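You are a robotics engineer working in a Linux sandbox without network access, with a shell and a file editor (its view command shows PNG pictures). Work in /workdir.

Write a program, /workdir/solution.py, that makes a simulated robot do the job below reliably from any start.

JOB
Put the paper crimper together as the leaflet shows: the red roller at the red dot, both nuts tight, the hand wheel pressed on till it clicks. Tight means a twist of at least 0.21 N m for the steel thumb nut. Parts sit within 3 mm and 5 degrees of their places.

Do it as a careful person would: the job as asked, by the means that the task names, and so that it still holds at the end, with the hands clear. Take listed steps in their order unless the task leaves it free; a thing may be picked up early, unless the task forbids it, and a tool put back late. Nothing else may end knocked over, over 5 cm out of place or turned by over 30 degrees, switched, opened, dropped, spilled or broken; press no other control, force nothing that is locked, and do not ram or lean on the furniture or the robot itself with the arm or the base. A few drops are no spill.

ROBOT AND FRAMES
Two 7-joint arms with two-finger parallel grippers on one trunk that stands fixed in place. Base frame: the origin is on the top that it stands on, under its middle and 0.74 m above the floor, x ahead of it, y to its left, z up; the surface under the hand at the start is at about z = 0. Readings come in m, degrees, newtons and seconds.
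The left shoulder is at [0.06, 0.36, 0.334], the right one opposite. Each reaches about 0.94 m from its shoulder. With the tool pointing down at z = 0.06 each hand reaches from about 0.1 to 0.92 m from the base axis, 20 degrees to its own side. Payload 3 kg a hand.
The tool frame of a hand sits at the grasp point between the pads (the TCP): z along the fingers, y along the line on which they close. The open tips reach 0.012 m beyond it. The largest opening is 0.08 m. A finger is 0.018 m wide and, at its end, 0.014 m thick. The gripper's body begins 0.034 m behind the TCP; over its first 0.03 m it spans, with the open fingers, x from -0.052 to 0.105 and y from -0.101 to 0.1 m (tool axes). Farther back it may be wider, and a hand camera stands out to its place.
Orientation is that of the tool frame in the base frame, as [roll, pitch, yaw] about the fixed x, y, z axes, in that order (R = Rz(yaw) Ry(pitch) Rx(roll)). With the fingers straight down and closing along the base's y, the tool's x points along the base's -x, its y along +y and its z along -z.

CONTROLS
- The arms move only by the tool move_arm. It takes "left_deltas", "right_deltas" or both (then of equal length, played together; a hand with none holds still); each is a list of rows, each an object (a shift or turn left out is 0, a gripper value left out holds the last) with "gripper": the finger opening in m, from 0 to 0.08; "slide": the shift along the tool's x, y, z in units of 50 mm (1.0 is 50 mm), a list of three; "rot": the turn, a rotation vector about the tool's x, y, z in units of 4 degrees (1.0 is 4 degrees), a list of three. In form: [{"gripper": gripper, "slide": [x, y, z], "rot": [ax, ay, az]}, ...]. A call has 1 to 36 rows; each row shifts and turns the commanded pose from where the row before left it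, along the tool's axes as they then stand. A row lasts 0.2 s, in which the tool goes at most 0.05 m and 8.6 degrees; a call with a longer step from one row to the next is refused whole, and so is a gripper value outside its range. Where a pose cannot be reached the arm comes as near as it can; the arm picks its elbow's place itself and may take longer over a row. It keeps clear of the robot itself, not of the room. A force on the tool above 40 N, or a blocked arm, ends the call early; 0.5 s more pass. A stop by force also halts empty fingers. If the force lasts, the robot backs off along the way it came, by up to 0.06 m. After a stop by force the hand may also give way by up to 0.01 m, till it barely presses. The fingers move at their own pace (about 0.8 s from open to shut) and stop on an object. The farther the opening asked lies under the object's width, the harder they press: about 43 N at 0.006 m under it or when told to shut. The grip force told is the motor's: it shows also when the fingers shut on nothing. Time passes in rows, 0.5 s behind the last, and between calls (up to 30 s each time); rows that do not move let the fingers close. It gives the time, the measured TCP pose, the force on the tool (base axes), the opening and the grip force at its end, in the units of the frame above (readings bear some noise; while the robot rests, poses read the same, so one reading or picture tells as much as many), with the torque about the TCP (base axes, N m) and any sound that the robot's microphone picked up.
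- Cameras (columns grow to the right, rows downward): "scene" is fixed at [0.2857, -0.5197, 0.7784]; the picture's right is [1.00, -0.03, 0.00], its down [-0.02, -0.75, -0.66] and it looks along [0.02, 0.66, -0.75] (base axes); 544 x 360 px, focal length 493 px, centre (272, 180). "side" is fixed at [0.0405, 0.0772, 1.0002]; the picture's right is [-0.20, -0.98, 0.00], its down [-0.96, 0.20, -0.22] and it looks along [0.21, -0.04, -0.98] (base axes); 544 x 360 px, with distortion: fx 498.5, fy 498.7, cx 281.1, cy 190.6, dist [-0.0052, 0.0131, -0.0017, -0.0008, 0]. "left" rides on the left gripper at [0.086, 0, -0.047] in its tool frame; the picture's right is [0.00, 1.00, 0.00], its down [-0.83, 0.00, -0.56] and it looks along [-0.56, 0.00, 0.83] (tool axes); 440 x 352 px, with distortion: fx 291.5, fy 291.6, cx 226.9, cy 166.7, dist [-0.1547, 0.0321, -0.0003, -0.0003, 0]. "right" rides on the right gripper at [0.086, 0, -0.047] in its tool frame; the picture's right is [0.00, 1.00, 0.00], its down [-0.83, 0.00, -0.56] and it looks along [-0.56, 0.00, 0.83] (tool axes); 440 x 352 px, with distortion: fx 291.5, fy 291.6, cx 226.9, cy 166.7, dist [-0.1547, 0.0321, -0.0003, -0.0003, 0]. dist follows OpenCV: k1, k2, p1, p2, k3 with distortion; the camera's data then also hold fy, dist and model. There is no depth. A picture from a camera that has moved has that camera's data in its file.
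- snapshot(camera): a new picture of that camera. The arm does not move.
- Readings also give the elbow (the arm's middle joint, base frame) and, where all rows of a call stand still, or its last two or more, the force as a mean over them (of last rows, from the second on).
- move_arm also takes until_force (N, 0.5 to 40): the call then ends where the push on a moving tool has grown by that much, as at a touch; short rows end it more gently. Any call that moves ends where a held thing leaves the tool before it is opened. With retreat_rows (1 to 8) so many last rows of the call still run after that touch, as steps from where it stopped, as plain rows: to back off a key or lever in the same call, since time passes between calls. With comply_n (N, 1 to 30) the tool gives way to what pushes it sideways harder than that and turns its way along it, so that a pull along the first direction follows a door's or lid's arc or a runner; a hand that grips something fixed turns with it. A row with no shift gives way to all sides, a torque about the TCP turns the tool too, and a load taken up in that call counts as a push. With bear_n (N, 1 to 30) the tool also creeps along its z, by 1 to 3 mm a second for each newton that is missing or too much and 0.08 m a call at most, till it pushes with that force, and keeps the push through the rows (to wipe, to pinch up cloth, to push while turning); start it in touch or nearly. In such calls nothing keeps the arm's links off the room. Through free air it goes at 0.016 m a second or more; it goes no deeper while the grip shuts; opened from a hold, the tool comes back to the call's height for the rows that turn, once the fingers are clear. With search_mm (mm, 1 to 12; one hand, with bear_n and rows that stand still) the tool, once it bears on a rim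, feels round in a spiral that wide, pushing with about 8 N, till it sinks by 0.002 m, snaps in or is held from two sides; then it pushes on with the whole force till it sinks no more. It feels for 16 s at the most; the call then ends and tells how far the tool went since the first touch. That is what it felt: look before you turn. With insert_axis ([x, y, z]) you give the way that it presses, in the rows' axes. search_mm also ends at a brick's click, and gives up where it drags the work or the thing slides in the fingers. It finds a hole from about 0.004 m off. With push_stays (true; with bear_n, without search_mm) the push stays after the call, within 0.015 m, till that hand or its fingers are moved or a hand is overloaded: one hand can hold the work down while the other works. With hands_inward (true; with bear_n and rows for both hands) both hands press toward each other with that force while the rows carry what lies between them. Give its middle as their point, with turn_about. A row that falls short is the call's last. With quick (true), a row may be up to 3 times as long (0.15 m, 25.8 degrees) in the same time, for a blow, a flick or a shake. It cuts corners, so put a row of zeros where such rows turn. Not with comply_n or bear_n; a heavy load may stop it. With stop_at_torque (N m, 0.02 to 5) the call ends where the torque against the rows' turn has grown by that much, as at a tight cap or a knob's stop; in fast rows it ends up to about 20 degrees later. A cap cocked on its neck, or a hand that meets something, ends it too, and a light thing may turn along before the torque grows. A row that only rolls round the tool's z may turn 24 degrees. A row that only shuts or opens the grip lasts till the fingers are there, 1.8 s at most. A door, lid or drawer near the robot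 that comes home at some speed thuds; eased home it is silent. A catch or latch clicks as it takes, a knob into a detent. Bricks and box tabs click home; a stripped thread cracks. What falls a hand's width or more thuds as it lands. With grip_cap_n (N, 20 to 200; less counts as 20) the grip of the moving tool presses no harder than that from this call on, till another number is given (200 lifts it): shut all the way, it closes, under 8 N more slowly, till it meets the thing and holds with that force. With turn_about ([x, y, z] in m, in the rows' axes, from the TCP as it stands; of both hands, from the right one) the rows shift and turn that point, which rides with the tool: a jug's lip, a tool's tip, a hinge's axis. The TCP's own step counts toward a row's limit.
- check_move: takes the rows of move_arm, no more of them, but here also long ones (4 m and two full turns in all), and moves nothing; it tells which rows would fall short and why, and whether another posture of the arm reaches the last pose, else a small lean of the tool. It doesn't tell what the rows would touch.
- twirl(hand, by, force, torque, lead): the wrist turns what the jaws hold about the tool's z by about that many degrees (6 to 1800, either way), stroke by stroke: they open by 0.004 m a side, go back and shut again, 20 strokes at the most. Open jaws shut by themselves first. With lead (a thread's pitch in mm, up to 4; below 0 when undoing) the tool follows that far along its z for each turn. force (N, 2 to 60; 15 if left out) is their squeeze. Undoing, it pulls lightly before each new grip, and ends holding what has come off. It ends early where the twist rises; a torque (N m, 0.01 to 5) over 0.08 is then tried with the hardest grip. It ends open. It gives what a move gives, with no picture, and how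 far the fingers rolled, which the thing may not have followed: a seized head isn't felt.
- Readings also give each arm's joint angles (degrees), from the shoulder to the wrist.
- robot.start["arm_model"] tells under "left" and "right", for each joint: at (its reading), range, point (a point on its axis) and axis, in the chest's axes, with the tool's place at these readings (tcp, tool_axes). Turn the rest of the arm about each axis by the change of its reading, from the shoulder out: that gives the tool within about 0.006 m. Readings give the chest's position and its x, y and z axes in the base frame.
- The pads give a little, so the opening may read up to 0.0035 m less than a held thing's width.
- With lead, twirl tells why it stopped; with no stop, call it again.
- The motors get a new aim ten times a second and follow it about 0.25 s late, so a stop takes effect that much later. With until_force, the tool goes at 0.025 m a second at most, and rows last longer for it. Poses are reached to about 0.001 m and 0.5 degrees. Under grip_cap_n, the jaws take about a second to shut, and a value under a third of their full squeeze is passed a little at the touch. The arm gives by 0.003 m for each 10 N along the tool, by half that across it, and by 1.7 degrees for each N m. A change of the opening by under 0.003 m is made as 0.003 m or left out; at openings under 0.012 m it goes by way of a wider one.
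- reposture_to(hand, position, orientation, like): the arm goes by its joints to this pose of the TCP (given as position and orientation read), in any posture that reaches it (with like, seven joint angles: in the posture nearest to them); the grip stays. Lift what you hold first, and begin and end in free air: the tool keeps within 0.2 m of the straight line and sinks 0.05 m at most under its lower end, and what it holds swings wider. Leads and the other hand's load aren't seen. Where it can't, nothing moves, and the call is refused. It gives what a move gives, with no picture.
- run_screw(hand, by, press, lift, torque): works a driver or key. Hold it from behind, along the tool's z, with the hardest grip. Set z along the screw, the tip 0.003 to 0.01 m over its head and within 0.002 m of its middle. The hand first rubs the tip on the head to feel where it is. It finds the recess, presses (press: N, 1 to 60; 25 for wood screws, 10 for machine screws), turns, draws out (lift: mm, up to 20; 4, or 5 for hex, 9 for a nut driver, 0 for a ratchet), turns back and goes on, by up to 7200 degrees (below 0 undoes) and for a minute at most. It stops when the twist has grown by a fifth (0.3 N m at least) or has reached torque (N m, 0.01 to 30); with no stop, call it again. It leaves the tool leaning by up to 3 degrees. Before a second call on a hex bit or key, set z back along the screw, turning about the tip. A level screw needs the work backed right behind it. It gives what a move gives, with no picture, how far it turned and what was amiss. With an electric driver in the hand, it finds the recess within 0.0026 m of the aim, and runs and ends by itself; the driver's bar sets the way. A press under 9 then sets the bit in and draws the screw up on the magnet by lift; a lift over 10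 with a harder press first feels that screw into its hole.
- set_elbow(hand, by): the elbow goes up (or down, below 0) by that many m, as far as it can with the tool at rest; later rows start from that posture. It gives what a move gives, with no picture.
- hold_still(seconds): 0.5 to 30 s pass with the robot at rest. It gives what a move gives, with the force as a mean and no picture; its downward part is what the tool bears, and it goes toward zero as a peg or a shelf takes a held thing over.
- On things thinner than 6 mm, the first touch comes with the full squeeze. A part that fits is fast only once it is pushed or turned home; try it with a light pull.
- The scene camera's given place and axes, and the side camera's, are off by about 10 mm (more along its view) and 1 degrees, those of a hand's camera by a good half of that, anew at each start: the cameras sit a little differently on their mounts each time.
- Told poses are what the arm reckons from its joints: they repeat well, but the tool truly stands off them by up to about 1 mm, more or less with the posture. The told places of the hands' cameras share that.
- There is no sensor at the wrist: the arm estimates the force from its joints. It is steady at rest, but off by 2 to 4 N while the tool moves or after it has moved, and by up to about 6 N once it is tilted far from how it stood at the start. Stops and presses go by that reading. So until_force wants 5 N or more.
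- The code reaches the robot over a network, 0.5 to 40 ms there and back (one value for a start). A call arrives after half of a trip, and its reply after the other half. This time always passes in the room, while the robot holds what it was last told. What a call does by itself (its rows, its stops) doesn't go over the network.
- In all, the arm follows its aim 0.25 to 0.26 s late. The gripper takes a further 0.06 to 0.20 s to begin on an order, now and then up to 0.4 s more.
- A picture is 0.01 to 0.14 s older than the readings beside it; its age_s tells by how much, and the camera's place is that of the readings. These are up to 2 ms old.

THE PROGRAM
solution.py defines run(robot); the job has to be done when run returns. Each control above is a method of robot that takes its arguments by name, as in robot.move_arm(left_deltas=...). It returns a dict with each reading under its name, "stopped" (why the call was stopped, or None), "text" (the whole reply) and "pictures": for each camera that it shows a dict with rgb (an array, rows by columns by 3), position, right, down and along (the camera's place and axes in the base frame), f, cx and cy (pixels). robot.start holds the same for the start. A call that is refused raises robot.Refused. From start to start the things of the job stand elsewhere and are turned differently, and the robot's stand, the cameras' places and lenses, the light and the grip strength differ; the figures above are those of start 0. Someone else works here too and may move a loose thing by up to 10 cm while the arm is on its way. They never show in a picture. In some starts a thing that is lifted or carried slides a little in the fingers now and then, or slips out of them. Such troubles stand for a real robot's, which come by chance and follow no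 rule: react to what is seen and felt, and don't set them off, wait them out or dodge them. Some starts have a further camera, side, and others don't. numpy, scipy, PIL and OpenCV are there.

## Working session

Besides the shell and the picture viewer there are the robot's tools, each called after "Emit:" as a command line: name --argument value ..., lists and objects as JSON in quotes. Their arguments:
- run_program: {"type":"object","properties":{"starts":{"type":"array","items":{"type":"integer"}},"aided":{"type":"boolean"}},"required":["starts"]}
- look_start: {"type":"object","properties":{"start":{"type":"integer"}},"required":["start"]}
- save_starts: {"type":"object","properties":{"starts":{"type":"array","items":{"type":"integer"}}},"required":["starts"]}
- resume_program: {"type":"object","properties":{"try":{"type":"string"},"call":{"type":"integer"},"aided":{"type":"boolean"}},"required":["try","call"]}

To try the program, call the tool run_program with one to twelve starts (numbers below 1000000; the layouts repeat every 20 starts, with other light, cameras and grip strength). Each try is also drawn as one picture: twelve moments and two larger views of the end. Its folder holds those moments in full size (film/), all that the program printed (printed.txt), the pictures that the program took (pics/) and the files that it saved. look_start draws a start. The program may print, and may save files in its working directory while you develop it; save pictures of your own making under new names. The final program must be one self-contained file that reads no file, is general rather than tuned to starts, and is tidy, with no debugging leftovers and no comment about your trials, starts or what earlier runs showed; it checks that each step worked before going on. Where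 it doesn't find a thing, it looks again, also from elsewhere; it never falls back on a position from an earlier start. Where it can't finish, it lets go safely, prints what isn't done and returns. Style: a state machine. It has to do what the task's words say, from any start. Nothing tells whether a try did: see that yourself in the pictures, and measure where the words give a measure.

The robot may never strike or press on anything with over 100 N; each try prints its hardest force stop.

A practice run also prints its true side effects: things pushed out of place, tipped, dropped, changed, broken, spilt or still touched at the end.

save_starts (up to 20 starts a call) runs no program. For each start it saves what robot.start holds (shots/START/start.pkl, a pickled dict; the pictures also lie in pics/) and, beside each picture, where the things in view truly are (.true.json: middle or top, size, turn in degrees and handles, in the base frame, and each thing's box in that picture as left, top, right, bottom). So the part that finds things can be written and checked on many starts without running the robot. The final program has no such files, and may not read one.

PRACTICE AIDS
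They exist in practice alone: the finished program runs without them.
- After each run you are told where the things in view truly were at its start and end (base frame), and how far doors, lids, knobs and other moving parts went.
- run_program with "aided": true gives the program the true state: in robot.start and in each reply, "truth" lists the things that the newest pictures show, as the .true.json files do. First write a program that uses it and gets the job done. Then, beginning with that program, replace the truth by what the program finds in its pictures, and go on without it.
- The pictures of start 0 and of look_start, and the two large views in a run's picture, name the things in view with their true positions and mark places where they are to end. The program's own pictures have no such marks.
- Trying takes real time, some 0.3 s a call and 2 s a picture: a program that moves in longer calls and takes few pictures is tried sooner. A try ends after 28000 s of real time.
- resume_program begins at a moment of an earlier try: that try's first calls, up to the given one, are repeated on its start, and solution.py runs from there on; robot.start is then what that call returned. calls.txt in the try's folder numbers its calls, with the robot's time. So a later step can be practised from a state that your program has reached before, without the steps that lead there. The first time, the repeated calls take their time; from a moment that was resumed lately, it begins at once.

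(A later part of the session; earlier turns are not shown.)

```bash
cd /workdir; wc -l src/*.py dev.py rl.py; cat build.sh; cat src/00_head.py src/05_dims.py src/10_view.py src/15_shapes.py
```

```text
   99 src/00_head.py
   24 src/05_dims.py
  142 src/10_view.py
  177 src/15_shapes.py
  135 src/20_fit.py
  246 src/25_find.py
   68 src/40_kin.py
   82 src/45_arm.py
   96 src/50_room.py
  170 src/55_plan.py
   47 src/60_travel.py
  164 src/70_bench.py
  133 src/75_errands.py
  351 src/80_job.py
   92 dev.py
   33 rl.py
 2059 total
#!/bin/sh
cd /workdir; cat src/*.py > k.py; cp k.py solution.py
for f in "$@"; do cat $f >> solution.py; done
"""Assembles the paper crimper that the leaflet shows."""

import itertools
import math
from dataclasses import dataclass, field, replace
from functools import cache, cached_property

import cv2
import numpy as np
from scipy import ndimage
from scipy.spatial import cKDTree
from scipy.spatial.distance import cdist
from scipy.spatial.transform import Rotation

MM = 0.001
X, Y, Z = np.eye(3)
DOWN = np.diag([-1.0, 1.0, -1.0])


def unit(v):
    return v / np.maximum(np.linalg.norm(v, axis=-1, keepdims=True), 1e-12)


def turn(rotvec):
    """The rotation matrix of a rotation vector in radians."""
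    return cv2.Rodrigues(np.asarray(rotvec, float))[0]


def about(axis, degrees):
    return turn(np.asarray(axis) * math.radians(degrees))


def rotvec_of(R):
    return Rotation.from_matrix(R).as_rotvec()


def heading(degrees):
    return np.array([math.cos(math.radians(degrees)), math.sin(math.radians(degrees)), 0.0])


def bearing(v):
    return math.degrees(math.atan2(v[1], v[0]))


def wrap(degrees):
    return (degrees + 180.0) % 360.0 - 180.0


def angle_between(a, b):
    return math.degrees(math.acos(np.clip(unit(a) @ unit(b), -1.0, 1.0)))


def swing(a, b):
    """The shortest rotation that takes direction a to direction b."""
    return about(unit(np.cross(a, b)), angle_between(a, b))


def flat(v):
    """The distance in the table's plane."""
    return math.hypot(v[0], v[1])


def tool_axes(yaw, pitch=0.0):
    """Fingers down, the camera looking toward yaw; pitch raises its gaze."""
    return about(Z, yaw) @ about(Y, -pitch) @ DOWN


@dataclass
class Pose:
    p: np.ndarray
    R: np.ndarray

    def __matmul__(self, other):
        return Pose(self.p + self.R @ other.p, self.R @ other.R)

    def inverse(self):
        return Pose(-self.R.T @ self.p, self.R.T)

    def place(self, points):
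        return self.p + np.asarray(points) @ self.R.T

    def local(self, points):
        return (np.asarray(points) - self.p) @ self.R

    def shifted(self, by):
        return Pose(self.p + by, self.R)

    def toward(self, other, share):
        spin = rotvec_of(self.R.T @ other.R)
        return Pose(self.p + share * (other.p - self.p), self.R @ turn(share * spin))

    def apart(self, other):
        """The distance and the angle in degrees to another pose."""
        spin = rotvec_of(self.R.T @ other.R)
        return np.linalg.norm(other.p - self.p), math.degrees(np.linalg.norm(spin))

    @property
    def axis(self):
        return self.R[:, 2]


# ---------------------------------------------------------------- settings

AREA = ((0.09, 0.72), (-0.32, 0.54))    # where parts are looked for
NEAREST_WALLS = (0.65, 0.53)            # kept to until the walls have been seen
LEAFLET_LEAN = 36
FAINT = 0.025                           # the brightness step per pixel from which an edge counts
MOUNT_DOUBT = np.array([5 * MM, 5 * MM, 8 * MM, 0.015, 0.015, 0.015])
SUSPECTED, BELIEVED, SURE = 0.24, 0.38, 0.55    # how well the pictures bear a thing out
CAMERA = np.array([0.086, 0.0, -0.047])
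ROBOT_GAP = 20 * MM
TRAVEL_LEVEL = 0.175                    # above the finished crimper
SWIVELS = (0, 15, -15, 30, -30, 50, -50)
STRETCHED = 28                          # the least bend of an elbow
AWKWARD = 5.0                           # the cost from which a grasp is better avoided
NO_POINTS = np.zeros((0, 3))

# The place, the yaw and the elbow's swivel of a hand that is out of the way.
PARKING = {"left": ((0.36, 0.33, 0.62), -90, 15), "right": ((0.34, -0.42, 0.55), 0, 0)}
# The elbow's swivel, and x, y and yaw of the hand, for the pictures of the whole bench.
ROUNDS = {"left": (25, [(0.34, 0.36, 0), (0.34, 0.17, 0), (0.40, 0.33, -90), (0.46, 0.33, -170), (0.46, 0.15, -170)]),
          "right": (0, [(0.32, -0.15, 0), (0.32, 0.05, 0), (0.32, 0.20, 0), (0.34, 0.17, 90), (0.38, 0.0, 90),
                        (0.38, -0.18, 90), (0.42, -0.12, 180), (0.42, 0.12, 180), (0.38, 0.12, 235)])}


# ---------------------------------------------------------------- pictures

@cache
def finger_boxes(opening):
    """The two fingers as boxes (low corner, high corner) in the tool frame."""
    half = opening / 2
    boxes = []
    for side in (1, -1):
        for inner, outer, wide, near, far in ((0.0, 0.015, 0.009, 0.012, -0.008),
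                                              (0.004, 0.022, 0.010, -0.008, -0.018),
                                              (0.009, 0.028, 0.011, -0.018, -0.034)):
            ys = sorted((side * (half + inner), side * (half + outer)))
            boxes.append(((-wide, ys[0], far), (wide, ys[1], near)))
    return np.array(boxes)


def box_corners(box):
    return np.array(list(itertools.product(*zip(*box))))


def sample(image, uv):
    """The picture's values at the places uv, whatever the shape of that array."""
    if not uv.size:
        return np.zeros(uv.shape[:-1] + image.shape[2:])
    places = uv.reshape(-1, uv.shape[-2], 2).astype(np.float32)
    values = cv2.remap(image, places, None, cv2.INTER_LINEAR, borderMode=cv2.BORDER_CONSTANT)
    return values.reshape(uv.shape[:-1] + image.shape[2:])


def ramp(values, low, high):
    return np.clip((values - low) / (high - low), 0.0, 1.0)


class Mount:
    """What is learnt about a hand camera: how it truly sits, and how it sees grey."""

    def __init__(self):
        self.grey = None
        self.correct(np.zeros(6))

    def correct(self, error):
        self.error = error
        self.pose = Pose(error[:3], turn(error[3:]))


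class View:
    """A picture of a hand camera, with the pose of that hand."""

    def __init__(self, picture, mount, tool, opening):
        axes = np.array([picture["right"], picture["down"], picture["along"]], float).T
        self.told = Pose(np.array(picture["position"], float), Rotation.from_matrix(axes).as_matrix())
        self.mount, self.tool = mount, tool
        self.focal = np.array([picture["f"], picture.get("fy", picture["f"])], float)
        self.centre = np.array([picture["cx"], picture["cy"]], float)
        self.lens = np.array(picture.get("dist", np.zeros(5)), float)
        self.rgb = np.asarray(picture["rgb"], np.float32)
        self.opening = opening
        self.cues = {}

    @property
    def eye(self):
        return self.told @ self.mount.pose

    def project(self, points):
        q = self.eye.local(points)
        x, y = (np.clip(q[..., i] / np.maximum(q[..., 2], 1e-3), -1.3, 1.3) for i in (0, 1))
        k1, k2, p1, p2, k3 = self.lens
        r = x * x + y * y
        radial = 1 + r * (k1 + r * (k2 + r * k3))
        bent = np.stack([x * radial + 2 * p1 * x * y + p2 * (r + 2 * x * x),
                         y * radial + p1 * (r + 2 * y * y) + 2 * p2 * x * y], -1)
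        return self.centre + self.focal * bent

    def slopes(self, points):
        """The points' places in the picture, and how these move per metre along x, y and z."""
        uv = self.project(points[:, None] + 1e-4 * np.eye(4, 3, -1))
        return uv[:, 0], (uv[:, 1:] - uv[:, :1]) / 1e-4

    @cached_property
    def open(self):
        """1 where the picture shows the room, 0 on the fingers and at the border."""
        mask = np.zeros(self.rgb.shape[:2], np.uint8)
        mask[3:-3, 3:-3] = 1
        grow = np.array([[-1.0], [1.0]]) * (0.7 * MM if self.mount.error.any() else 6 * MM)
        for box in finger_boxes(self.opening):
            outline = cv2.convexHull(self.project(self.tool.place(box_corners(box + grow))).astype(np.int32))
            cv2.fillConvexPoly(mask, outline, 0)
        return mask.astype(np.float32)

    def open_without(self, things, grow=2):
        """As open, and 0 on the things too, with a border of that many pixels."""
        mask = self.open.copy()
        for thing in things:
            for part in thing.shape.body:
                points = thing.pose.place(part)
                if len(part) == 8 and thing.shape.size > 0.2:
                    points = thing.skin[::7]
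                points = points[self.eye.local(points)[:, 2] > 0.02]
                if len(points) > 2:
                    outline = cv2.convexHull(self.project(points).round().astype(np.int32))
                    cv2.fillConvexPoly(mask, outline, 0)
                    cv2.polylines(mask, [outline], True, 0, 2 * grow)
        return mask

    def shows(self, points):
        return sample(self.open, self.project(points)) > 0.9

    def table_colour(self):
        """The median colour of the work area, most of which is bare table."""
        places = np.array(list(itertools.product(np.arange(*AREA[0], 0.01), np.arange(*AREA[1], 0.01), [0.0])))
        return np.median(sample(self.rgb, self.project(places))[self.shows(places)], axis=0)

    @cached_property
    def image(self):
        """The picture, scaled so that the table is about 1 in all three colours."""
        return cv2.GaussianBlur(self.rgb, (0, 0), 0.6) / self.mount.grey.astype(np.float32)

    @cached_property
    def grain(self):
        """Per pixel: the edge's doubled direction as a vector, of length near 1 at a clear edge."""
        dx, dy = (cv2.Scharr(self.image, cv2.CV_32F, i, 1 - i) / 32 for i in (1, 0))
        xx, yy, xy = (dx * dx).mean(2), (dy * dy).mean(2), (dx * dy).mean(2)
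        return np.dstack([xx - yy, 2 * xy]) / (xx + yy + FAINT ** 2)[..., None]

    def cue(self, name):
        """A map from 0 to 1 of how much each pixel looks like the named material."""
        if name not in self.cues:
            r, g, b = cv2.split(self.image + np.float32(0.03))
            warmth, yellowness = (r - b) / r, (g - b) / np.maximum(r - b, 0.05)
            self.cues[name] = {
                "green": lambda: ramp((g - r) / g, 0.06, 0.16) * ramp((g - b) / g, 0.0, 0.06),
                "red": lambda: ramp((r - g) / r, 0.2, 0.4) * ramp(yellowness, 0.3, 0.15),
                "wood": lambda: ramp(warmth, 0.2, 0.35) * ramp(yellowness, 0.25, 0.35) * ramp(yellowness, 0.66, 0.58),
                "brass": lambda: ramp(warmth, 0.2, 0.45) * ramp(yellowness, 0.57, 0.65),
                "dark": lambda: ramp(cv2.max(r, g), 0.8, 0.55),
                "busy": lambda: ramp(cv2.GaussianBlur(np.linalg.norm(self.grain, axis=2), (0, 0), 4.0), 0.15, 0.4),
                "pale": lambda: (ramp(cv2.GaussianBlur(np.linalg.norm(self.grain, axis=2), (0, 0), 2.0), 0.1, 0.6)
                                 * ramp((np.maximum(r, g) - np.minimum(r, b)) / g, 0.35, 0.2) * ramp(g, 0.4, 0.6)),
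            }[name]().astype(np.float32)
        return self.cues[name]


# ---------------------------------------------------------------- the parts

def circle(x, y, z, radius, step=1.6 * MM):
    """Points on a level circle and their tangents."""
    angles = np.linspace(0, 2 * np.pi, max(16, round(2 * np.pi * radius / step)), endpoint=False)
    cos, sin, zero = np.cos(angles), np.sin(angles), np.zeros_like(angles)
    return np.stack([x + radius * cos, y + radius * sin, z + zero], 1), np.stack([-sin, cos, zero], 1)


def segment(a, b, step=4 * MM):
    """Points along a straight edge and their tangents."""
    a, b = np.array(a, float), np.array(b, float)
    count = max(2, round(np.linalg.norm(b - a) / step))
    shares = (np.arange(count)[:, None] + 0.5) / count
    return a + shares * (b - a), np.tile(unit(b - a), (count, 1))


def rim(half_x, half_y, z, corner):
    """The four straight sides of a level rectangle with rounded corners."""
    return ([segment((corner - half_x, y, z), (half_x - corner, y, z)) for y in (-half_y, half_y)]
            + [segment((x, corner - half_y, z), (x, half_y - corner, z)) for x in (-half_x, half_x)])


@dataclass(eq=False)
class Shape:
    """A rigid thing as upright cylinders (x, y, bottom, top, radius), boxes and visible edges."""

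    name: str
    cue: str
    rounds: np.ndarray
    boxes: np.ndarray
    lines: list
    tilts: tuple = (0,)
    is_round: bool = False

    @cached_property
    def edges(self):
        return tuple(np.vstack(column) for column in zip(*self.lines))

    @cached_property
    def skin(self):
        """Points all over the surface, closer together than a finger is thick."""
        points = []
        for x, y, bottom, top, radius in self.rounds:
            heights = np.linspace(bottom, top, math.ceil((top - bottom) / (4 * MM)) + 1)
            points += [circle(x, y, z, radius, 4 * MM)[0] for z in heights]
            points += [circle(x, y, z, r, 5 * MM)[0] for z in (bottom, top)
                       for r in np.arange(radius - 5 * MM, 0, -5 * MM)]
        for low, high in self.boxes:
            step = 10 * MM if (high - low).max() > 0.3 else 5 * MM
            ticks = [np.linspace(a, b, math.ceil((b - a) / step) + 1) for a, b in zip(low, high)]
            grid = np.stack(np.meshgrid(*ticks), -1).reshape(-1, 3)
            points.append(grid[((grid == low) | (grid == high)).any(1)])
        return np.vstack(points)

    @cached_property
    def size(self):
        return np.linalg.norm(self.skin, axis=1).max()

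    @cached_property
    def half(self):
        return self.skin[:, 2].max()

    @cached_property
    def radius(self):
        return self.rounds[:, 4].max()

    @cached_property
    def body(self):
        """The outer corners of the cylinders and boxes, each part by itself."""
        return ([np.vstack([circle(x, y, z, radius, 1.0)[0] for z in (bottom, top)])
                 for x, y, bottom, top, radius in self.rounds] + [box_corners(box) for box in self.boxes])

    def outline(self, eye):
        """The edges as seen from eye, with the contour lines of the cylinders."""
        lines = [self.edges]
        for x, y, bottom, top, radius in self.rounds:
            away = math.hypot(eye[0] - x, eye[1] - y)
            if away > 1.5 * radius:
                for side in (1, -1):
                    angle = math.atan2(eye[1] - y, eye[0] - x) + side * math.acos(radius / away)
                    foot = (x + radius * math.cos(angle), y + radius * math.sin(angle))
                    lines.append(segment((*foot, bottom), (*foot, top), 2 * MM))
        return tuple(np.vstack(column) for column in zip(*lines))

    def holds(self, points):
        """Which of the points lie inside this shape."""
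        inside = ((points[:, None] > self.boxes[:, 0]) & (points[:, None] < self.boxes[:, 1])).all(2).any(1)
        for x, y, bottom, top, radius in self.rounds:
            inside |= (np.hypot(points[:, 0] - x, points[:, 1] - y) < radius) & (bottom < points[:, 2]) & (points[:, 2] < top)
        return inside

    def hides(self, points, eye, grow):
        """Which of the points lie behind this shape, seen from eye."""
        ray = eye - points
        ray[np.abs(ray) < 1e-9] = 1e-9
        hidden = np.zeros(len(points), bool)
        for x, y, bottom, top, radius in self.rounds:
            u, v = points[:, 0] - x, points[:, 1] - y
            a = ray[:, 0] ** 2 + ray[:, 1] ** 2
            middle = -(u * ray[:, 0] + v * ray[:, 1]) / a
            spread = np.sqrt(np.maximum(middle ** 2 - (u * u + v * v - (radius + grow) ** 2) / a, 0))
            ends = np.sort((np.array([[bottom - grow], [top + grow]]) - points[:, 2]) / ray[:, 2], 0)
            hidden |= np.maximum(np.maximum(ends[0], middle - spread), 0) < np.minimum(ends[1], middle + spread)
        for low, high in self.boxes:
            a, b = (low - grow - points) / ray, (high + grow - points) / ray
            hidden |= np.maximum(np.minimum(a, b).max(1), 0) < np.maximum(a, b).min(1)
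        return hidden


def lathe(name, cue, steps, bores=(0, 0), tilts=(0,)):
    """A round part from its steps (length, radius) in mm, from the foot up, about its middle."""
    levels = np.cumsum([0] + [length for length, _ in steps]) * MM
    levels -= levels[-1] / 2
    rounds = np.array([(0, 0, levels[i], levels[i + 1], radius * MM) for i, (_, radius) in enumerate(steps)])
    lines = [circle(0, 0, z, radius) for _, _, bottom, top, radius in rounds for z in (bottom, top)]
    lines += [circle(0, 0, z, bore * MM) for z, bore in zip(levels[[0, -1]], bores) if bore]
    return Shape(name, cue, rounds, np.zeros((0, 2, 3)), lines, tilts, is_round=True)


def slab(name, cue, size, corner, marks, rounds=(), boxes=()):
    """A flat part from its size, the circles (x, y, radius) on its top and what is added, in mm."""
    half = np.array(size) * MM / 2
    lines = rim(half[0], half[1], half[2], corner * MM) + rim(half[0], half[1], -half[2], corner * MM)
    lines += [circle(x * MM, y * MM, half[2], radius * MM) for x, y, radius in marks]
    return Shape(name, cue, np.array(rounds).reshape(-1, 5) * MM,
                 np.array([(-half, half), *np.array(boxes).reshape(-1, 2, 3) * MM]), lines)


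# The base's x runs from the red roller's hole to the other one.
BASE = slab("base", "green", (168, 64, 18), 4, [(-15.5, 0, 7.1), (15.5, 0, 7.1)],
            rounds=[(x, 0, 9, 115, 4) for x in (-66, 66)], boxes=[((-106, -11, -9), (106, 11, -5))])
PLATE = slab("plate", "green", (164, 40, 10), 9, [(-66, 0, 4.9), (-15.5, 0, 7.1), (15.5, 0, 7.1), (66, 0, 4.9)])
BLOCK = slab("parts block", "wood", (110, 110, 26), 5, [(x, y, 6.5) for x in (-31, 31) for y in (-31, 31)])
LEAFLET = slab("leaflet", "paper", (328, 420, 2), 0, [])
BUSH = lathe("bush", "brass", [(7, 5.9), (9, 10.4)], (4.4, 4.4), (0, 180, 90, 57))
NUT = lathe("nut", "pale", [(7.5, 8.2), (10.5, 13.7)], (4.5, 4.5), (0, 180, 90, 54))
BRASS_NUT = replace(NUT, name="brass nut", cue="brass", tilts=(0,))
WHEEL = lathe("hand wheel", "dark", [(15, 11), (12, 25)], (4.2, 0), (0, 180, 90, 47))
SLEEVE = lathe("sleeve", "dark", [(80, 8.8)], (4.5, 4.5), (0, 90))
DRIVE = lathe("red roller", "red", [(20, 4), (70, 15), (34, 4)], tilts=(0, 90, 180))
IDLER = lathe("idle roller", "pale", [(20, 4), (70, 15), (20, 4)], tilts=(0, 90))
PEG = lathe("peg", "pale", [(18, 4)])
KIT = {PLATE: 1, DRIVE: 1, SLEEVE: 2, WHEEL: 1, IDLER: 1, BUSH: 4, NUT: 2}


@dataclass(eq=False)
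class Thing:
    shape: Shape
    pose: Pose
    fixed: bool = False
    score: float = 0.0
    inspected: bool = False

    @property
    def skin(self):
        return self.pose.place(self.shape.skin)

    @property
    def tilt(self):
        return angle_between(self.pose.axis, Z)

    @property
    def foot(self):
        return self.skin[:, 2].min()

    @property
    def top(self):
        return self.skin[:, 2].max()


def resting(shape, place, floor, tilt=0.0, yaw=0.0):
    """The shape lying on a floor with its middle over place and its top leaning toward yaw."""
    R = about(Z, yaw) @ about(Y, tilt)
    return Thing(shape, Pose(np.array([place[0], place[1], floor - (shape.skin @ R[2]).min()]), R))
```

```bash
cd /workdir; cat src/40_kin.py src/45_arm.py src/50_room.py
```

```text
# ---------------------------------------------------------------- the arms

class Chain:
    """The joints of one arm: where its links are, and which angles reach a pose."""

    def __init__(self, model, chest):
        self.rest = np.array(model["at"], float)
        self.low, self.high = np.array(model["range"], float).T
        self.middle = (self.low + self.high) / 2
        self.points = chest.place(model["point"])
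        self.axes = unit(np.array(model["axis"], float) @ chest.R.T)
        self.tool = Pose(chest.place(model["tcp"]),
                         Rotation.from_matrix(chest.R @ np.array(model["tool_axes"]).T).as_matrix())

    def forward(self, q):
        """The tool's pose, with a point on each joint's axis and that axis."""
        R, shift = np.eye(3), np.zeros(3)
        points, axes = np.empty((7, 3)), np.empty((7, 3))
        for i, change in enumerate(np.radians(q - self.rest)):
            points[i], axes[i] = R @ self.points[i] + shift, R @ self.axes[i]
            R = R @ turn(self.axes[i] * change)
            shift = points[i] - R @ self.points[i]
        return Pose(R @ self.tool.p + shift, R @ self.tool.R), points, axes

    def reach(self, q, goal, free=slice(None), rounds=40):
        """The least change of the free joints that brings the tool to goal, or None."""
        q = np.array(q, float)
        for _ in range(rounds):
            tool, points, axes = self.forward(q)
            error = np.r_[goal.p - tool.p, cv2.Rodrigues(goal.R @ tool.R.T)[0].ravel()]
            if np.abs(error).max() < 3e-4:
                return q
            J = np.hstack([np.cross(axes, tool.p - points), axes]).T[:, free]
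            step = np.degrees(J.T @ np.linalg.solve(J @ J.T + 1e-4 * np.eye(6), error))
            q[free] += step * min(1.0, 25.0 / np.abs(step).max())
        return None

    def room_to_limits(self, q):
        return min((q - self.low).min(), (self.high - q).min())

    def posture(self, goal, swivel):
        """The elbow-up posture for goal with the third joint at swivel, or None."""
        shoulder = self.points[0]
        azimuth = bearing(goal.p - 0.2 * goal.axis - shoulder) * np.sign(self.axes[0, 2])
        q = np.array([azimuth - swivel, 0.0, swivel, 130.0, 0.0, 50.0, 0.0])
        tool, _, axes = self.forward(q)
        q[6] = math.degrees(rotvec_of(swing(goal.axis, tool.axis) @ goal.R @ tool.R.T) @ axes[6])
        q = self.reach(q, goal, [0, 1, 3, 4, 5, 6])
        if q is not None:
            q[6] = self.middle[6] + wrap(q[6] - self.middle[6])
        return q

    def balls(self, q):
        """Balls (x, y, z, radius) that cover the arm: wrist, forearm, elbow, then upper arm and foot."""
        tool, points, axes = self.forward(q)
        shoulder, elbow, wrist, side = points[0], points[3], points[5], -axes[5]
        upper, along = axes[2] * np.sign(axes[2] @ (elbow - shoulder)), axes[4] * np.sign(axes[4] @ (wrist - elbow))
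        return np.array(
            [(*(tool.p - back * tool.axis), 0.05) for back in (0.16, 0.2, 0.25)]
            + [(*(wrist - back * along + out * side), radius) for back, out, radius in (
                (0, 0, 0.055), (0, 0.075, 0.058), (0.06, 0.085, 0.042), (0.12, 0.075, 0.045),
                (0.18, 0.035, 0.055), (0.25, 0, 0.062), (0.32, 0, 0.062))]
            + [(*(elbow + out * axes[3]), 0.062) for out in (-0.055, 0, 0.055)]
            + [(*(shoulder + out * upper), 0.064) for out in (0.1, 0.17, 0.24)]
            + [(*(shoulder + out * axes[1]), 0.068) for out in (-0.065, 0.065)]
            + [(*(shoulder - down * Z), radius) for down, radius in ((0.1, 0.075), (0.2, 0.07), (0.3, 0.085))])


class Setback(Exception):
    """A step did not go as planned."""


class Arm:
    """One arm with its hand and its camera."""

    def __init__(self, robot, name):
        start = robot.start
        self.robot, self.name = robot, name
        self.chain = Chain(start["arm_model"][name],
                           Pose(np.array(start["chest position"]), np.array(start["chest axes"]).T))
        self.mount = Mount()
        self.twin = None
        place, yaw, swivel = PARKING[name]
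        self.parked = self.chain.posture(Pose(np.array(place), tool_axes(yaw)), swivel)
        self.home = self.chain.posture(Pose(np.array([0.36, place[1] / 3, 0.36]), DOWN), swivel)
        self.failed = []
        self.heard = ""
        self.take(start)

    def shuns(self, tool):
        """Whether the arm has failed at about this pose before."""
        return any(distance < 15 * MM and angle < 14 for distance, angle in map(tool.apart, self.failed))

    def take(self, reply, asked=None):
        """Notes the readings. The next rows start at the measured place, in the orientation last asked for."""
        self.tool = Pose(np.array(reply[f"{self.name}_position"]),
                         Rotation.from_euler("xyz", reply[f"{self.name}_orientation"], degrees=True).as_matrix())
        self.q = np.array(reply[f"{self.name}_joint angles"])
        self.opening = reply[f"{self.name}_gripper_width"]
        self.stopped = reply.get("stopped")
        self.heard += str(reply.get("heard") or "")
        self.aim = Pose(self.tool.p, asked.R) if asked and asked.apart(self.tool)[1] < 1.0 else self.tool

    def rows(self, goal, stride, sweep=8.0):
        """The rows of a straight way to the goal."""
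        distance, angle = self.aim.apart(goal)
        count = max(1, math.ceil(distance / stride), math.ceil(angle / sweep))
        way = [self.aim.toward(goal, i / count) for i in range(count + 1)]
        steps = [here.inverse() @ there for here, there in itertools.pairwise(way)]
        return [{"slide": (step.p / 0.05).tolist(), "rot": (np.degrees(rotvec_of(step.R)) / 4).tolist()}
                for step in steps]

    def play(self, rows, asked=None, **options):
        self.take(self.robot.move_arm(**{f"{self.name}_deltas": rows}, **options), asked)

    def feel(self, goal, stride, sweep=8.0, **options):
        """Goes toward the goal till something stops the hand; tells whether something did."""
        rows = self.rows(goal, stride, sweep)
        for first in range(0, len(rows), 34):
            self.play(rows[first:first + 34] + [{}] * (first + 34 >= len(rows)), goal, **options)
            if self.stopped:
                return True
        return False

    def move(self, goal, stride=0.045, **options):
        """Goes to the goal, which must be free."""
        if self.feel(goal, stride, **options) or self.tool.apart(goal)[0] > 6 * MM:
            raise Setback(f"the {self.name} hand did not arrive ({self.stopped or 'it fell short'})")

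    def grip(self, opening):
        self.play([{"gripper": float(np.clip(opening, 0.0, 0.08))}], self.aim, grip_cap_n=200)

    def swing_to(self, goal, q):
        """Goes to the goal by the joints, in the posture nearest to q."""
        orientation = Rotation.from_matrix(goal.R).as_euler("xyz", degrees=True)
        self.take(self.robot.reposture_to(hand=self.name, position=goal.p.tolist(),
                                          orientation=orientation.tolist(), like=q.tolist()))
        if self.stopped:
            raise Setback(f"the {self.name} arm was stopped on its way ({self.stopped})")

    def look(self):
        picture = self.robot.snapshot(camera=self.name)["pictures"][self.name]
        return View(picture, self.mount, self.tool, self.opening)

    def can_reach(self, goal):
        """Asks the controller whether the hand would get to the goal in a straight line."""
        reply = self.robot.check_move(**{f"{self.name}_deltas": self.rows(goal, 0.03)})
        return not any("fall short" in key for key in reply)


# ---------------------------------------------------------------- keeping clear

HAND = MM * np.array([((-24, -103, -65), (24, 103, -34)), ((-33, -103, -110), (33, 103, -65)),
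                      ((-25, -106, -145), (25, 100, -100)), ((-45, -45, -210), (45, 45, -100)),
                      ((-53, -17, -80), (-24, 17, -38)), ((20, -6, -100), (80, 6, -60)),
                      ((66, -14, -78), (108, 14, -40))], float)
HAND_CORNERS = np.vstack([box_corners(box) for box in HAND])
TIP_CORNERS = box_corners(finger_boxes(0.0)[0])
STAND = np.array([(0, 0, 0.03, 0.075), (0, 0, 0.09, 0.085)] + [(0, 0, z, 0.03) for z in np.arange(0.18, 1.0, 0.04)])
OUTER_LINKS = slice(13)


def box_gap(boxes, points, radii=0.0):
    """The least distance between some boxes and some balls; below 0 where they overlap."""
    if not len(points):
        return 1.0
    beyond = np.maximum(boxes[:, None, 0] - points, points - boxes[:, None, 1])
    return (np.linalg.norm(np.maximum(beyond, 0), axis=2) + np.minimum(beyond.max(2), 0) - radii).min()


def ball_gap(balls, points, radii=0.0):
    return (cdist(balls[:, :3], points) - balls[:, 3:] - radii).min() if len(points) else 1.0


class Surroundings:
    """All that an arm must keep clear of: the table, the walls, things and the rest of the robot."""

    def __init__(self, points, walls):
        self.points, self.walls = points, walls
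        self.tree = cKDTree(points)
        self.postures = {}

    def bounds_gap(self, points, radii=0.0):
        return min((points[:, 2] - radii).min(), ((self.walls - points[:, :2]).min(1) - radii).min())

    def near(self, place, reach):
        return self.points[self.tree.query_ball_point(place, reach)]

    def finger_gap(self, tool, opening):
        return box_gap(finger_boxes(opening), tool.local(self.near(tool.p - 0.01 * tool.axis, opening / 2 + 0.045)))

    def hand_gap(self, tool):
        points = tool.local(self.points)
        points = points[(np.abs(points[:, 0] - 0.027) < 0.1) & (np.abs(points[:, 1]) < 0.125)
                        & (np.abs(points[:, 2] + 0.122) < 0.105)]
        return min(box_gap(HAND, points), self.bounds_gap(tool.place(HAND_CORNERS)),
                   box_gap(HAND, tool.local(STAND[:, :3]), STAND[:, 3]) - 5 * MM)

    def load_gap(self, points):
        """The room around a thing that is carried."""
        return self.tree.query(points[::3], distance_upper_bound=0.05)[0].min(initial=1.0)

    def arm_gap(self, arm, q):
        """The room around an arm's links, and between that arm and the rest of the robot."""
        tool, balls = arm.chain.forward(q)[0], arm.chain.balls(q)
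        links, own = balls[OUTER_LINKS], balls[OUTER_LINKS.stop:]
        twin = arm.twin.chain.balls(arm.twin.parked)
        to_robot = min(ball_gap(links, twin[:, :3], twin[:, 3]), ball_gap(links, STAND[:, :3], STAND[:, 3]),
                       box_gap(HAND, tool.local(twin[:, :3]), twin[:, 3]))
        return min(ball_gap(links, self.points[self.points[:, 2] > (links[:, 2] - links[:, 3]).min() - 0.03]),
                   self.bounds_gap(links[:, :3], links[:, 3]), (to_robot - ROBOT_GAP) / 2,
                   ball_gap(links[:5], own[:, :3], own[:, 3]), box_gap(HAND, tool.local(own[:, :3]), own[:, 3]))

    def posture(self, arm, tool):
        """The arm's most comfortable joint angles for a pose, with a cost; None if there are none."""
        key = (arm.name, *np.round(tool.p / 0.01), *np.round(tool.R.ravel() * 20))
        if key not in self.postures:
            self.postures[key] = self.best_posture(arm, tool)
        return self.postures[key]

    def best_posture(self, arm, tool):
        best = (math.inf, None)
        for swivel in SWIVELS:
            cost = abs(swivel) / 150
            q = arm.chain.posture(tool, swivel) if cost < best[0] else None
            if q is not None and q[3] > STRETCHED:
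                above = arm.chain.reach(q, raised(tool, NO_POINTS, TRAVEL_LEVEL))
                if above is None:
                    continue
                cost += (shortfall(min(self.arm_gap(arm, q), self.arm_gap(arm, above)), 4 * MM, 30 * MM)
                         + shortfall(arm.chain.room_to_limits(q), 3, 25) + max(0, 60 - q[3]) / 40)
                best = min(best, (cost, q), key=lambda pair: pair[0])
        return best


def shortfall(room, least, ample):
    """A cost that is 0 with ample room, 3 with the least that will do, and endless below."""
    return math.inf if room < least else 3 * max(0.0, (ample - room) / (ample - least)) ** 2


def raised(tool, load, level):
    """The pose straight above tool at which hand and load are all above that level."""
    lowest = tool.place(np.vstack([HAND_CORNERS, TIP_CORNERS, load]))[:, 2].min()
    return tool.shifted(max(0.0, level - lowest) * Z)
```

```bash
cd /workdir; cat src/55_plan.py src/60_travel.py
```

```text
# ---------------------------------------------------------------- choosing a grasp

# Where a round part may be held: the height and the radius of a band in mm, and a cost.
BANDS = {BUSH: [(3.5, 10.4, 0)], NUT: [(3.5, 13.7, 0)], WHEEL: [(7.5, 25.5, 0)], SLEEVE: [(33, 8.8, 0), (23, 8.8, 0.5)],
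         DRIVE: [(44, 4, 0), (19, 15, 1), (7, 15, 1.3)], IDLER: [(46, 4, 0), (26, 15, 1), (14, 15, 1.3)]}
# Where between the pads it may lie: how far toward the tips and how far across them in mm, and a cost.
SPOTS = [(depth, aside, depth / 15 + abs(aside) / 4 + (depth > 9) * 0.5)
         for depth in (3, 5, 7, 8.5, 10.5) for aside in (0, -3.5, 3.5)]
PITCHES = range(-65, 35, 5)


@dataclass
class Hold:
    """A way to hold a thing: its pose in the tool frame, and those of its poses on the bench that look alike."""

    pose: Pose
    width: float
    starts: list
    cost: float
    play: float = 3 * MM


@dataclass
class Stance:
    """The hand with a thing in a certain pose: how far it opens there, its joint angles and their cost."""

    thing: Pose
    tool: Pose
    opening: float
    cost: float
    q: np.ndarray = None


@dataclass
class Plan:
    """How one arm takes a thing and where it puts it; goals are all that would do, as (pose, cost)."""

    thing: Thing
    arm: Arm
    hold: Hold
    pick: Stance
    put: Stance
    goals: list
    cost: float


def upright(thing):
    return thing.tilt < 3


def around_the_axis(place, tilt=0.0, step=10):
    """The poses at a place that lean by tilt, toward all sides."""
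    return [Pose(place, about(Z, yaw) @ about(Y, tilt)) for yaw in range(0, 360, step)]


def square_holds(thing):
    """The ways to hold a thing so that its pose in the hand is known."""
    shape, pose = thing.shape, thing.pose
    if not shape.is_round:
        starts = [pose, Pose(pose.p, pose.R @ about(Z, 180))]
        return [Hold(Pose(8.5 * MM * Z - along * MM * tool_axes(0, pitch)[0], tool_axes(0, pitch).T),
                     2 * shape.boxes[0, 1, 1], starts, abs(along) / 40 + abs(pitch) / 45)
                for along, pitch in itertools.product(range(-65, 66, 13), range(-40, 20, 5))]
    if abs(pose.axis[2]) > 0.998:
        tilt = round(thing.tilt / 180) * 180
        leans = [(tilt, around_the_axis(pose.p, tilt))]
    else:
        ends = [pose.axis, -pose.axis] if shape in (SLEEVE, IDLER) and thing.tilt > 60 else [pose.axis]
        leans = [(side * angle_between(axis, Z), [Pose(pose.p, about(Z, bearing(side * axis))
                                                       @ about(Y, side * angle_between(axis, Z)))])
                 for axis in ends for side in (1, -1)]
    holds = []
    for (height, radius, extra), (depth, aside, cost), pitch, (lean, starts) in itertools.product(
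            BANDS[shape], SPOTS, PITCHES, leans):
        if radius > 5 or abs(wrap(lean + pitch)) < 20:
            R = tool_axes(0, pitch).T @ about(Y, lean)
            holds.append(Hold(Pose((depth * Z + aside * X - height * R[:, 2]) * MM, R), 2 * radius * MM, starts,
                              extra + cost + abs(pitch) / 45))
    return holds


def straight_holds(thing):
    """The square holds that have the thing's axis on the tool's."""
    return [hold for hold in square_holds(thing) if hold.pose.axis[2] < -0.999 and abs(hold.pose.p[0]) < MM]


def rough_holds(thing):
    """The ways to pinch a leaning thing from any side; it may shift as the fingers shut."""
    start = Pose(thing.pose.p, about(Z, bearing(thing.pose.axis)) @ about(Y, thing.tilt))
    holds = []
    for (depth, aside, cost), pitch, yaw in itertools.product(SPOTS, range(-40, 20, 10), range(0, 360, 10)):
        R = tool_axes(yaw, pitch).T @ start.R
        across = thing.shape.skin @ R[1]
        if np.ptp(across) < 0.065:
            middle = (across.max() + across.min()) / 2
            holds.append(Hold(Pose((depth * Z + aside * X) * MM - middle * Y, R), np.ptp(across), [start],
                              2 + cost + abs(pitch) / 45, 9 * MM))
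    return holds


def stances(goals, hold, around):
    """The hand's poses that hold a thing at one of the goals and have room, best first."""
    found = []
    grasp = hold.pose.inverse()
    for pose, extra in goals:
        tool = pose @ grasp
        if tool.place(TIP_CORNERS)[:, 2].min() < 1.2 * MM or tool.place(HAND_CORNERS)[:, 2].min() < 2.5 * MM:
            continue
        options = []
        for cost, gap in ((0.0, 7 * MM), (0.4, 4 * MM), (1.2, 2 * MM)):
            opening = max(hold.width + 2 * gap, 14 * MM)
            options.append((cost + shortfall(around.finger_gap(tool, opening), 1.2 * MM, 5 * MM) / 2, opening))
            if options[-1][0] < 0.4:
                break
        cost, opening = min(options)
        if cost < math.inf:
            found.append(Stance(pose, tool, opening, extra + cost + shortfall(around.hand_gap(tool), 2.5 * MM, 14 * MM)))
    return sorted((stance for stance in found if stance.cost < math.inf), key=lambda stance: stance.cost)


def best_stance(arm, candidates, around, limit=math.inf):
    """The cheapest of the candidates that the arm reaches and can rise from, if it costs under limit."""
    best = None
    for stance in candidates:
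        if stance.cost >= limit:
            break
        if arm.shuns(stance.tool):
            continue
        cost, q = around.posture(arm, stance.tool)
        if q is None:
            continue
        cost += stance.cost + abs(q[6] - arm.chain.middle[6]) / 600
        above = [stance.tool.shifted(rise * Z) for rise in (0.01, 0.03, 0.055, 0.085, 0.12)]
        if cost < limit and all(
                around.hand_gap(tool) > 2 * MM and around.finger_gap(tool, stance.opening) > MM for tool in above):
            best, limit = replace(stance, cost=cost, q=q), cost
    return best


def plan_move(thing, holds, goals, arms, around, limit=16.0, enough=0.0):
    """The best plan to take a thing and bring it to one of the goals, or None; arms maps each arm to a cost.

    With goals None, only the taking is planned. The search ends with the first plan that is good enough.
    """
    best = None
    for hold in sorted(holds, key=lambda hold: hold.cost):
        if hold.cost >= limit or best and limit < enough + hold.cost:
            break
        if box_gap(HAND, hold.pose.place(thing.shape.skin)) < 3 * MM:
            continue
        picks, puts = stances([(start, 0.0) for start in hold.starts], hold, around), None
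        for arm, extra in arms.items():
            pick = best_stance(arm, picks, around, limit - hold.cost - extra)
            if pick is None:
                continue
            cost, put = hold.cost + extra + pick.cost, None
            if goals is not None:
                puts = put_stances(goals, hold, around) if puts is None else puts
                put = best_stance(arm, puts, around, limit - cost)
                cost += put.cost if put else math.inf
            if cost < limit:
                best, limit = Plan(thing, arm, hold, pick, put, goals, cost), cost
    return best


def put_stances(goals, hold, around):
    """As stances, with a cost for a leaning hand."""
    return stances([(pose, cost + angle_between(pose.R @ hold.pose.R[2], -Z) / 45) for pose, cost in goals], hold, around)


# ---------------------------------------------------------------- travelling

def room_at(arm, q, load, around):
    """The least room around the arm, its hand and its load in a posture."""
    tool = arm.chain.forward(q)[0]
    return min(around.hand_gap(tool), around.finger_gap(tool, arm.opening), around.load_gap(tool.place(load)),
               2 * around.arm_gap(arm, q) + 8 * MM)


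def swing_is_clear(arm, postures, load, around):
    """Whether straight joint motions through these postures have room, or as much as at their ends."""
    for start, end in itertools.pairwise(postures):
        gaps = [room_at(arm, q, load, around) for q in np.linspace(start, end, 3 + round(np.abs(end - start).max() / 8))]
        if min(gaps) < min(12 * MM, gaps[0] - 2 * MM, gaps[-1] - 2 * MM):
            return False
    return True


def travel(arm, goal, q, around, load=NO_POINTS):
    """Rises, and swings over the bench to above the goal, whose joint angles are q."""
    for by_way_of_home, level in itertools.product((False, True), TRAVEL_LEVEL + np.array([0.0, 0.04, 0.09, 0.15])):
        start, end = raised(arm.aim, load, level), raised(goal, load, level)
        postures = [arm.chain.reach(arm.q, start), *[arm.home] * by_way_of_home, arm.chain.reach(q, end)]
        if any(posture is None for posture in postures) or not swing_is_clear(arm, postures, load, around):
            continue
        if start.p[2] > arm.aim.p[2] + 2 * MM:
            arm.move(start)
        try:
            if by_way_of_home:
                arm.swing_to(arm.chain.forward(arm.home)[0], arm.home)
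            arm.swing_to(end, postures[-1])
            return
        except arm.robot.Refused:
            continue
    arm.failed.append(goal)
    raise Setback(f"the {arm.name} arm finds no clear way")


def descend(arm, stance, height):
    """Comes straight down to that height over a stance, if the controller can follow all the way."""
    if not arm.can_reach(stance.tool):
        arm.failed.append(stance.tool)
        raise Setback(f"the {arm.name} arm cannot get down there")
    if arm.tool.p[2] > stance.tool.p[2] + height:
        arm.move(stance.tool.shifted(height * Z), 0.03)
```

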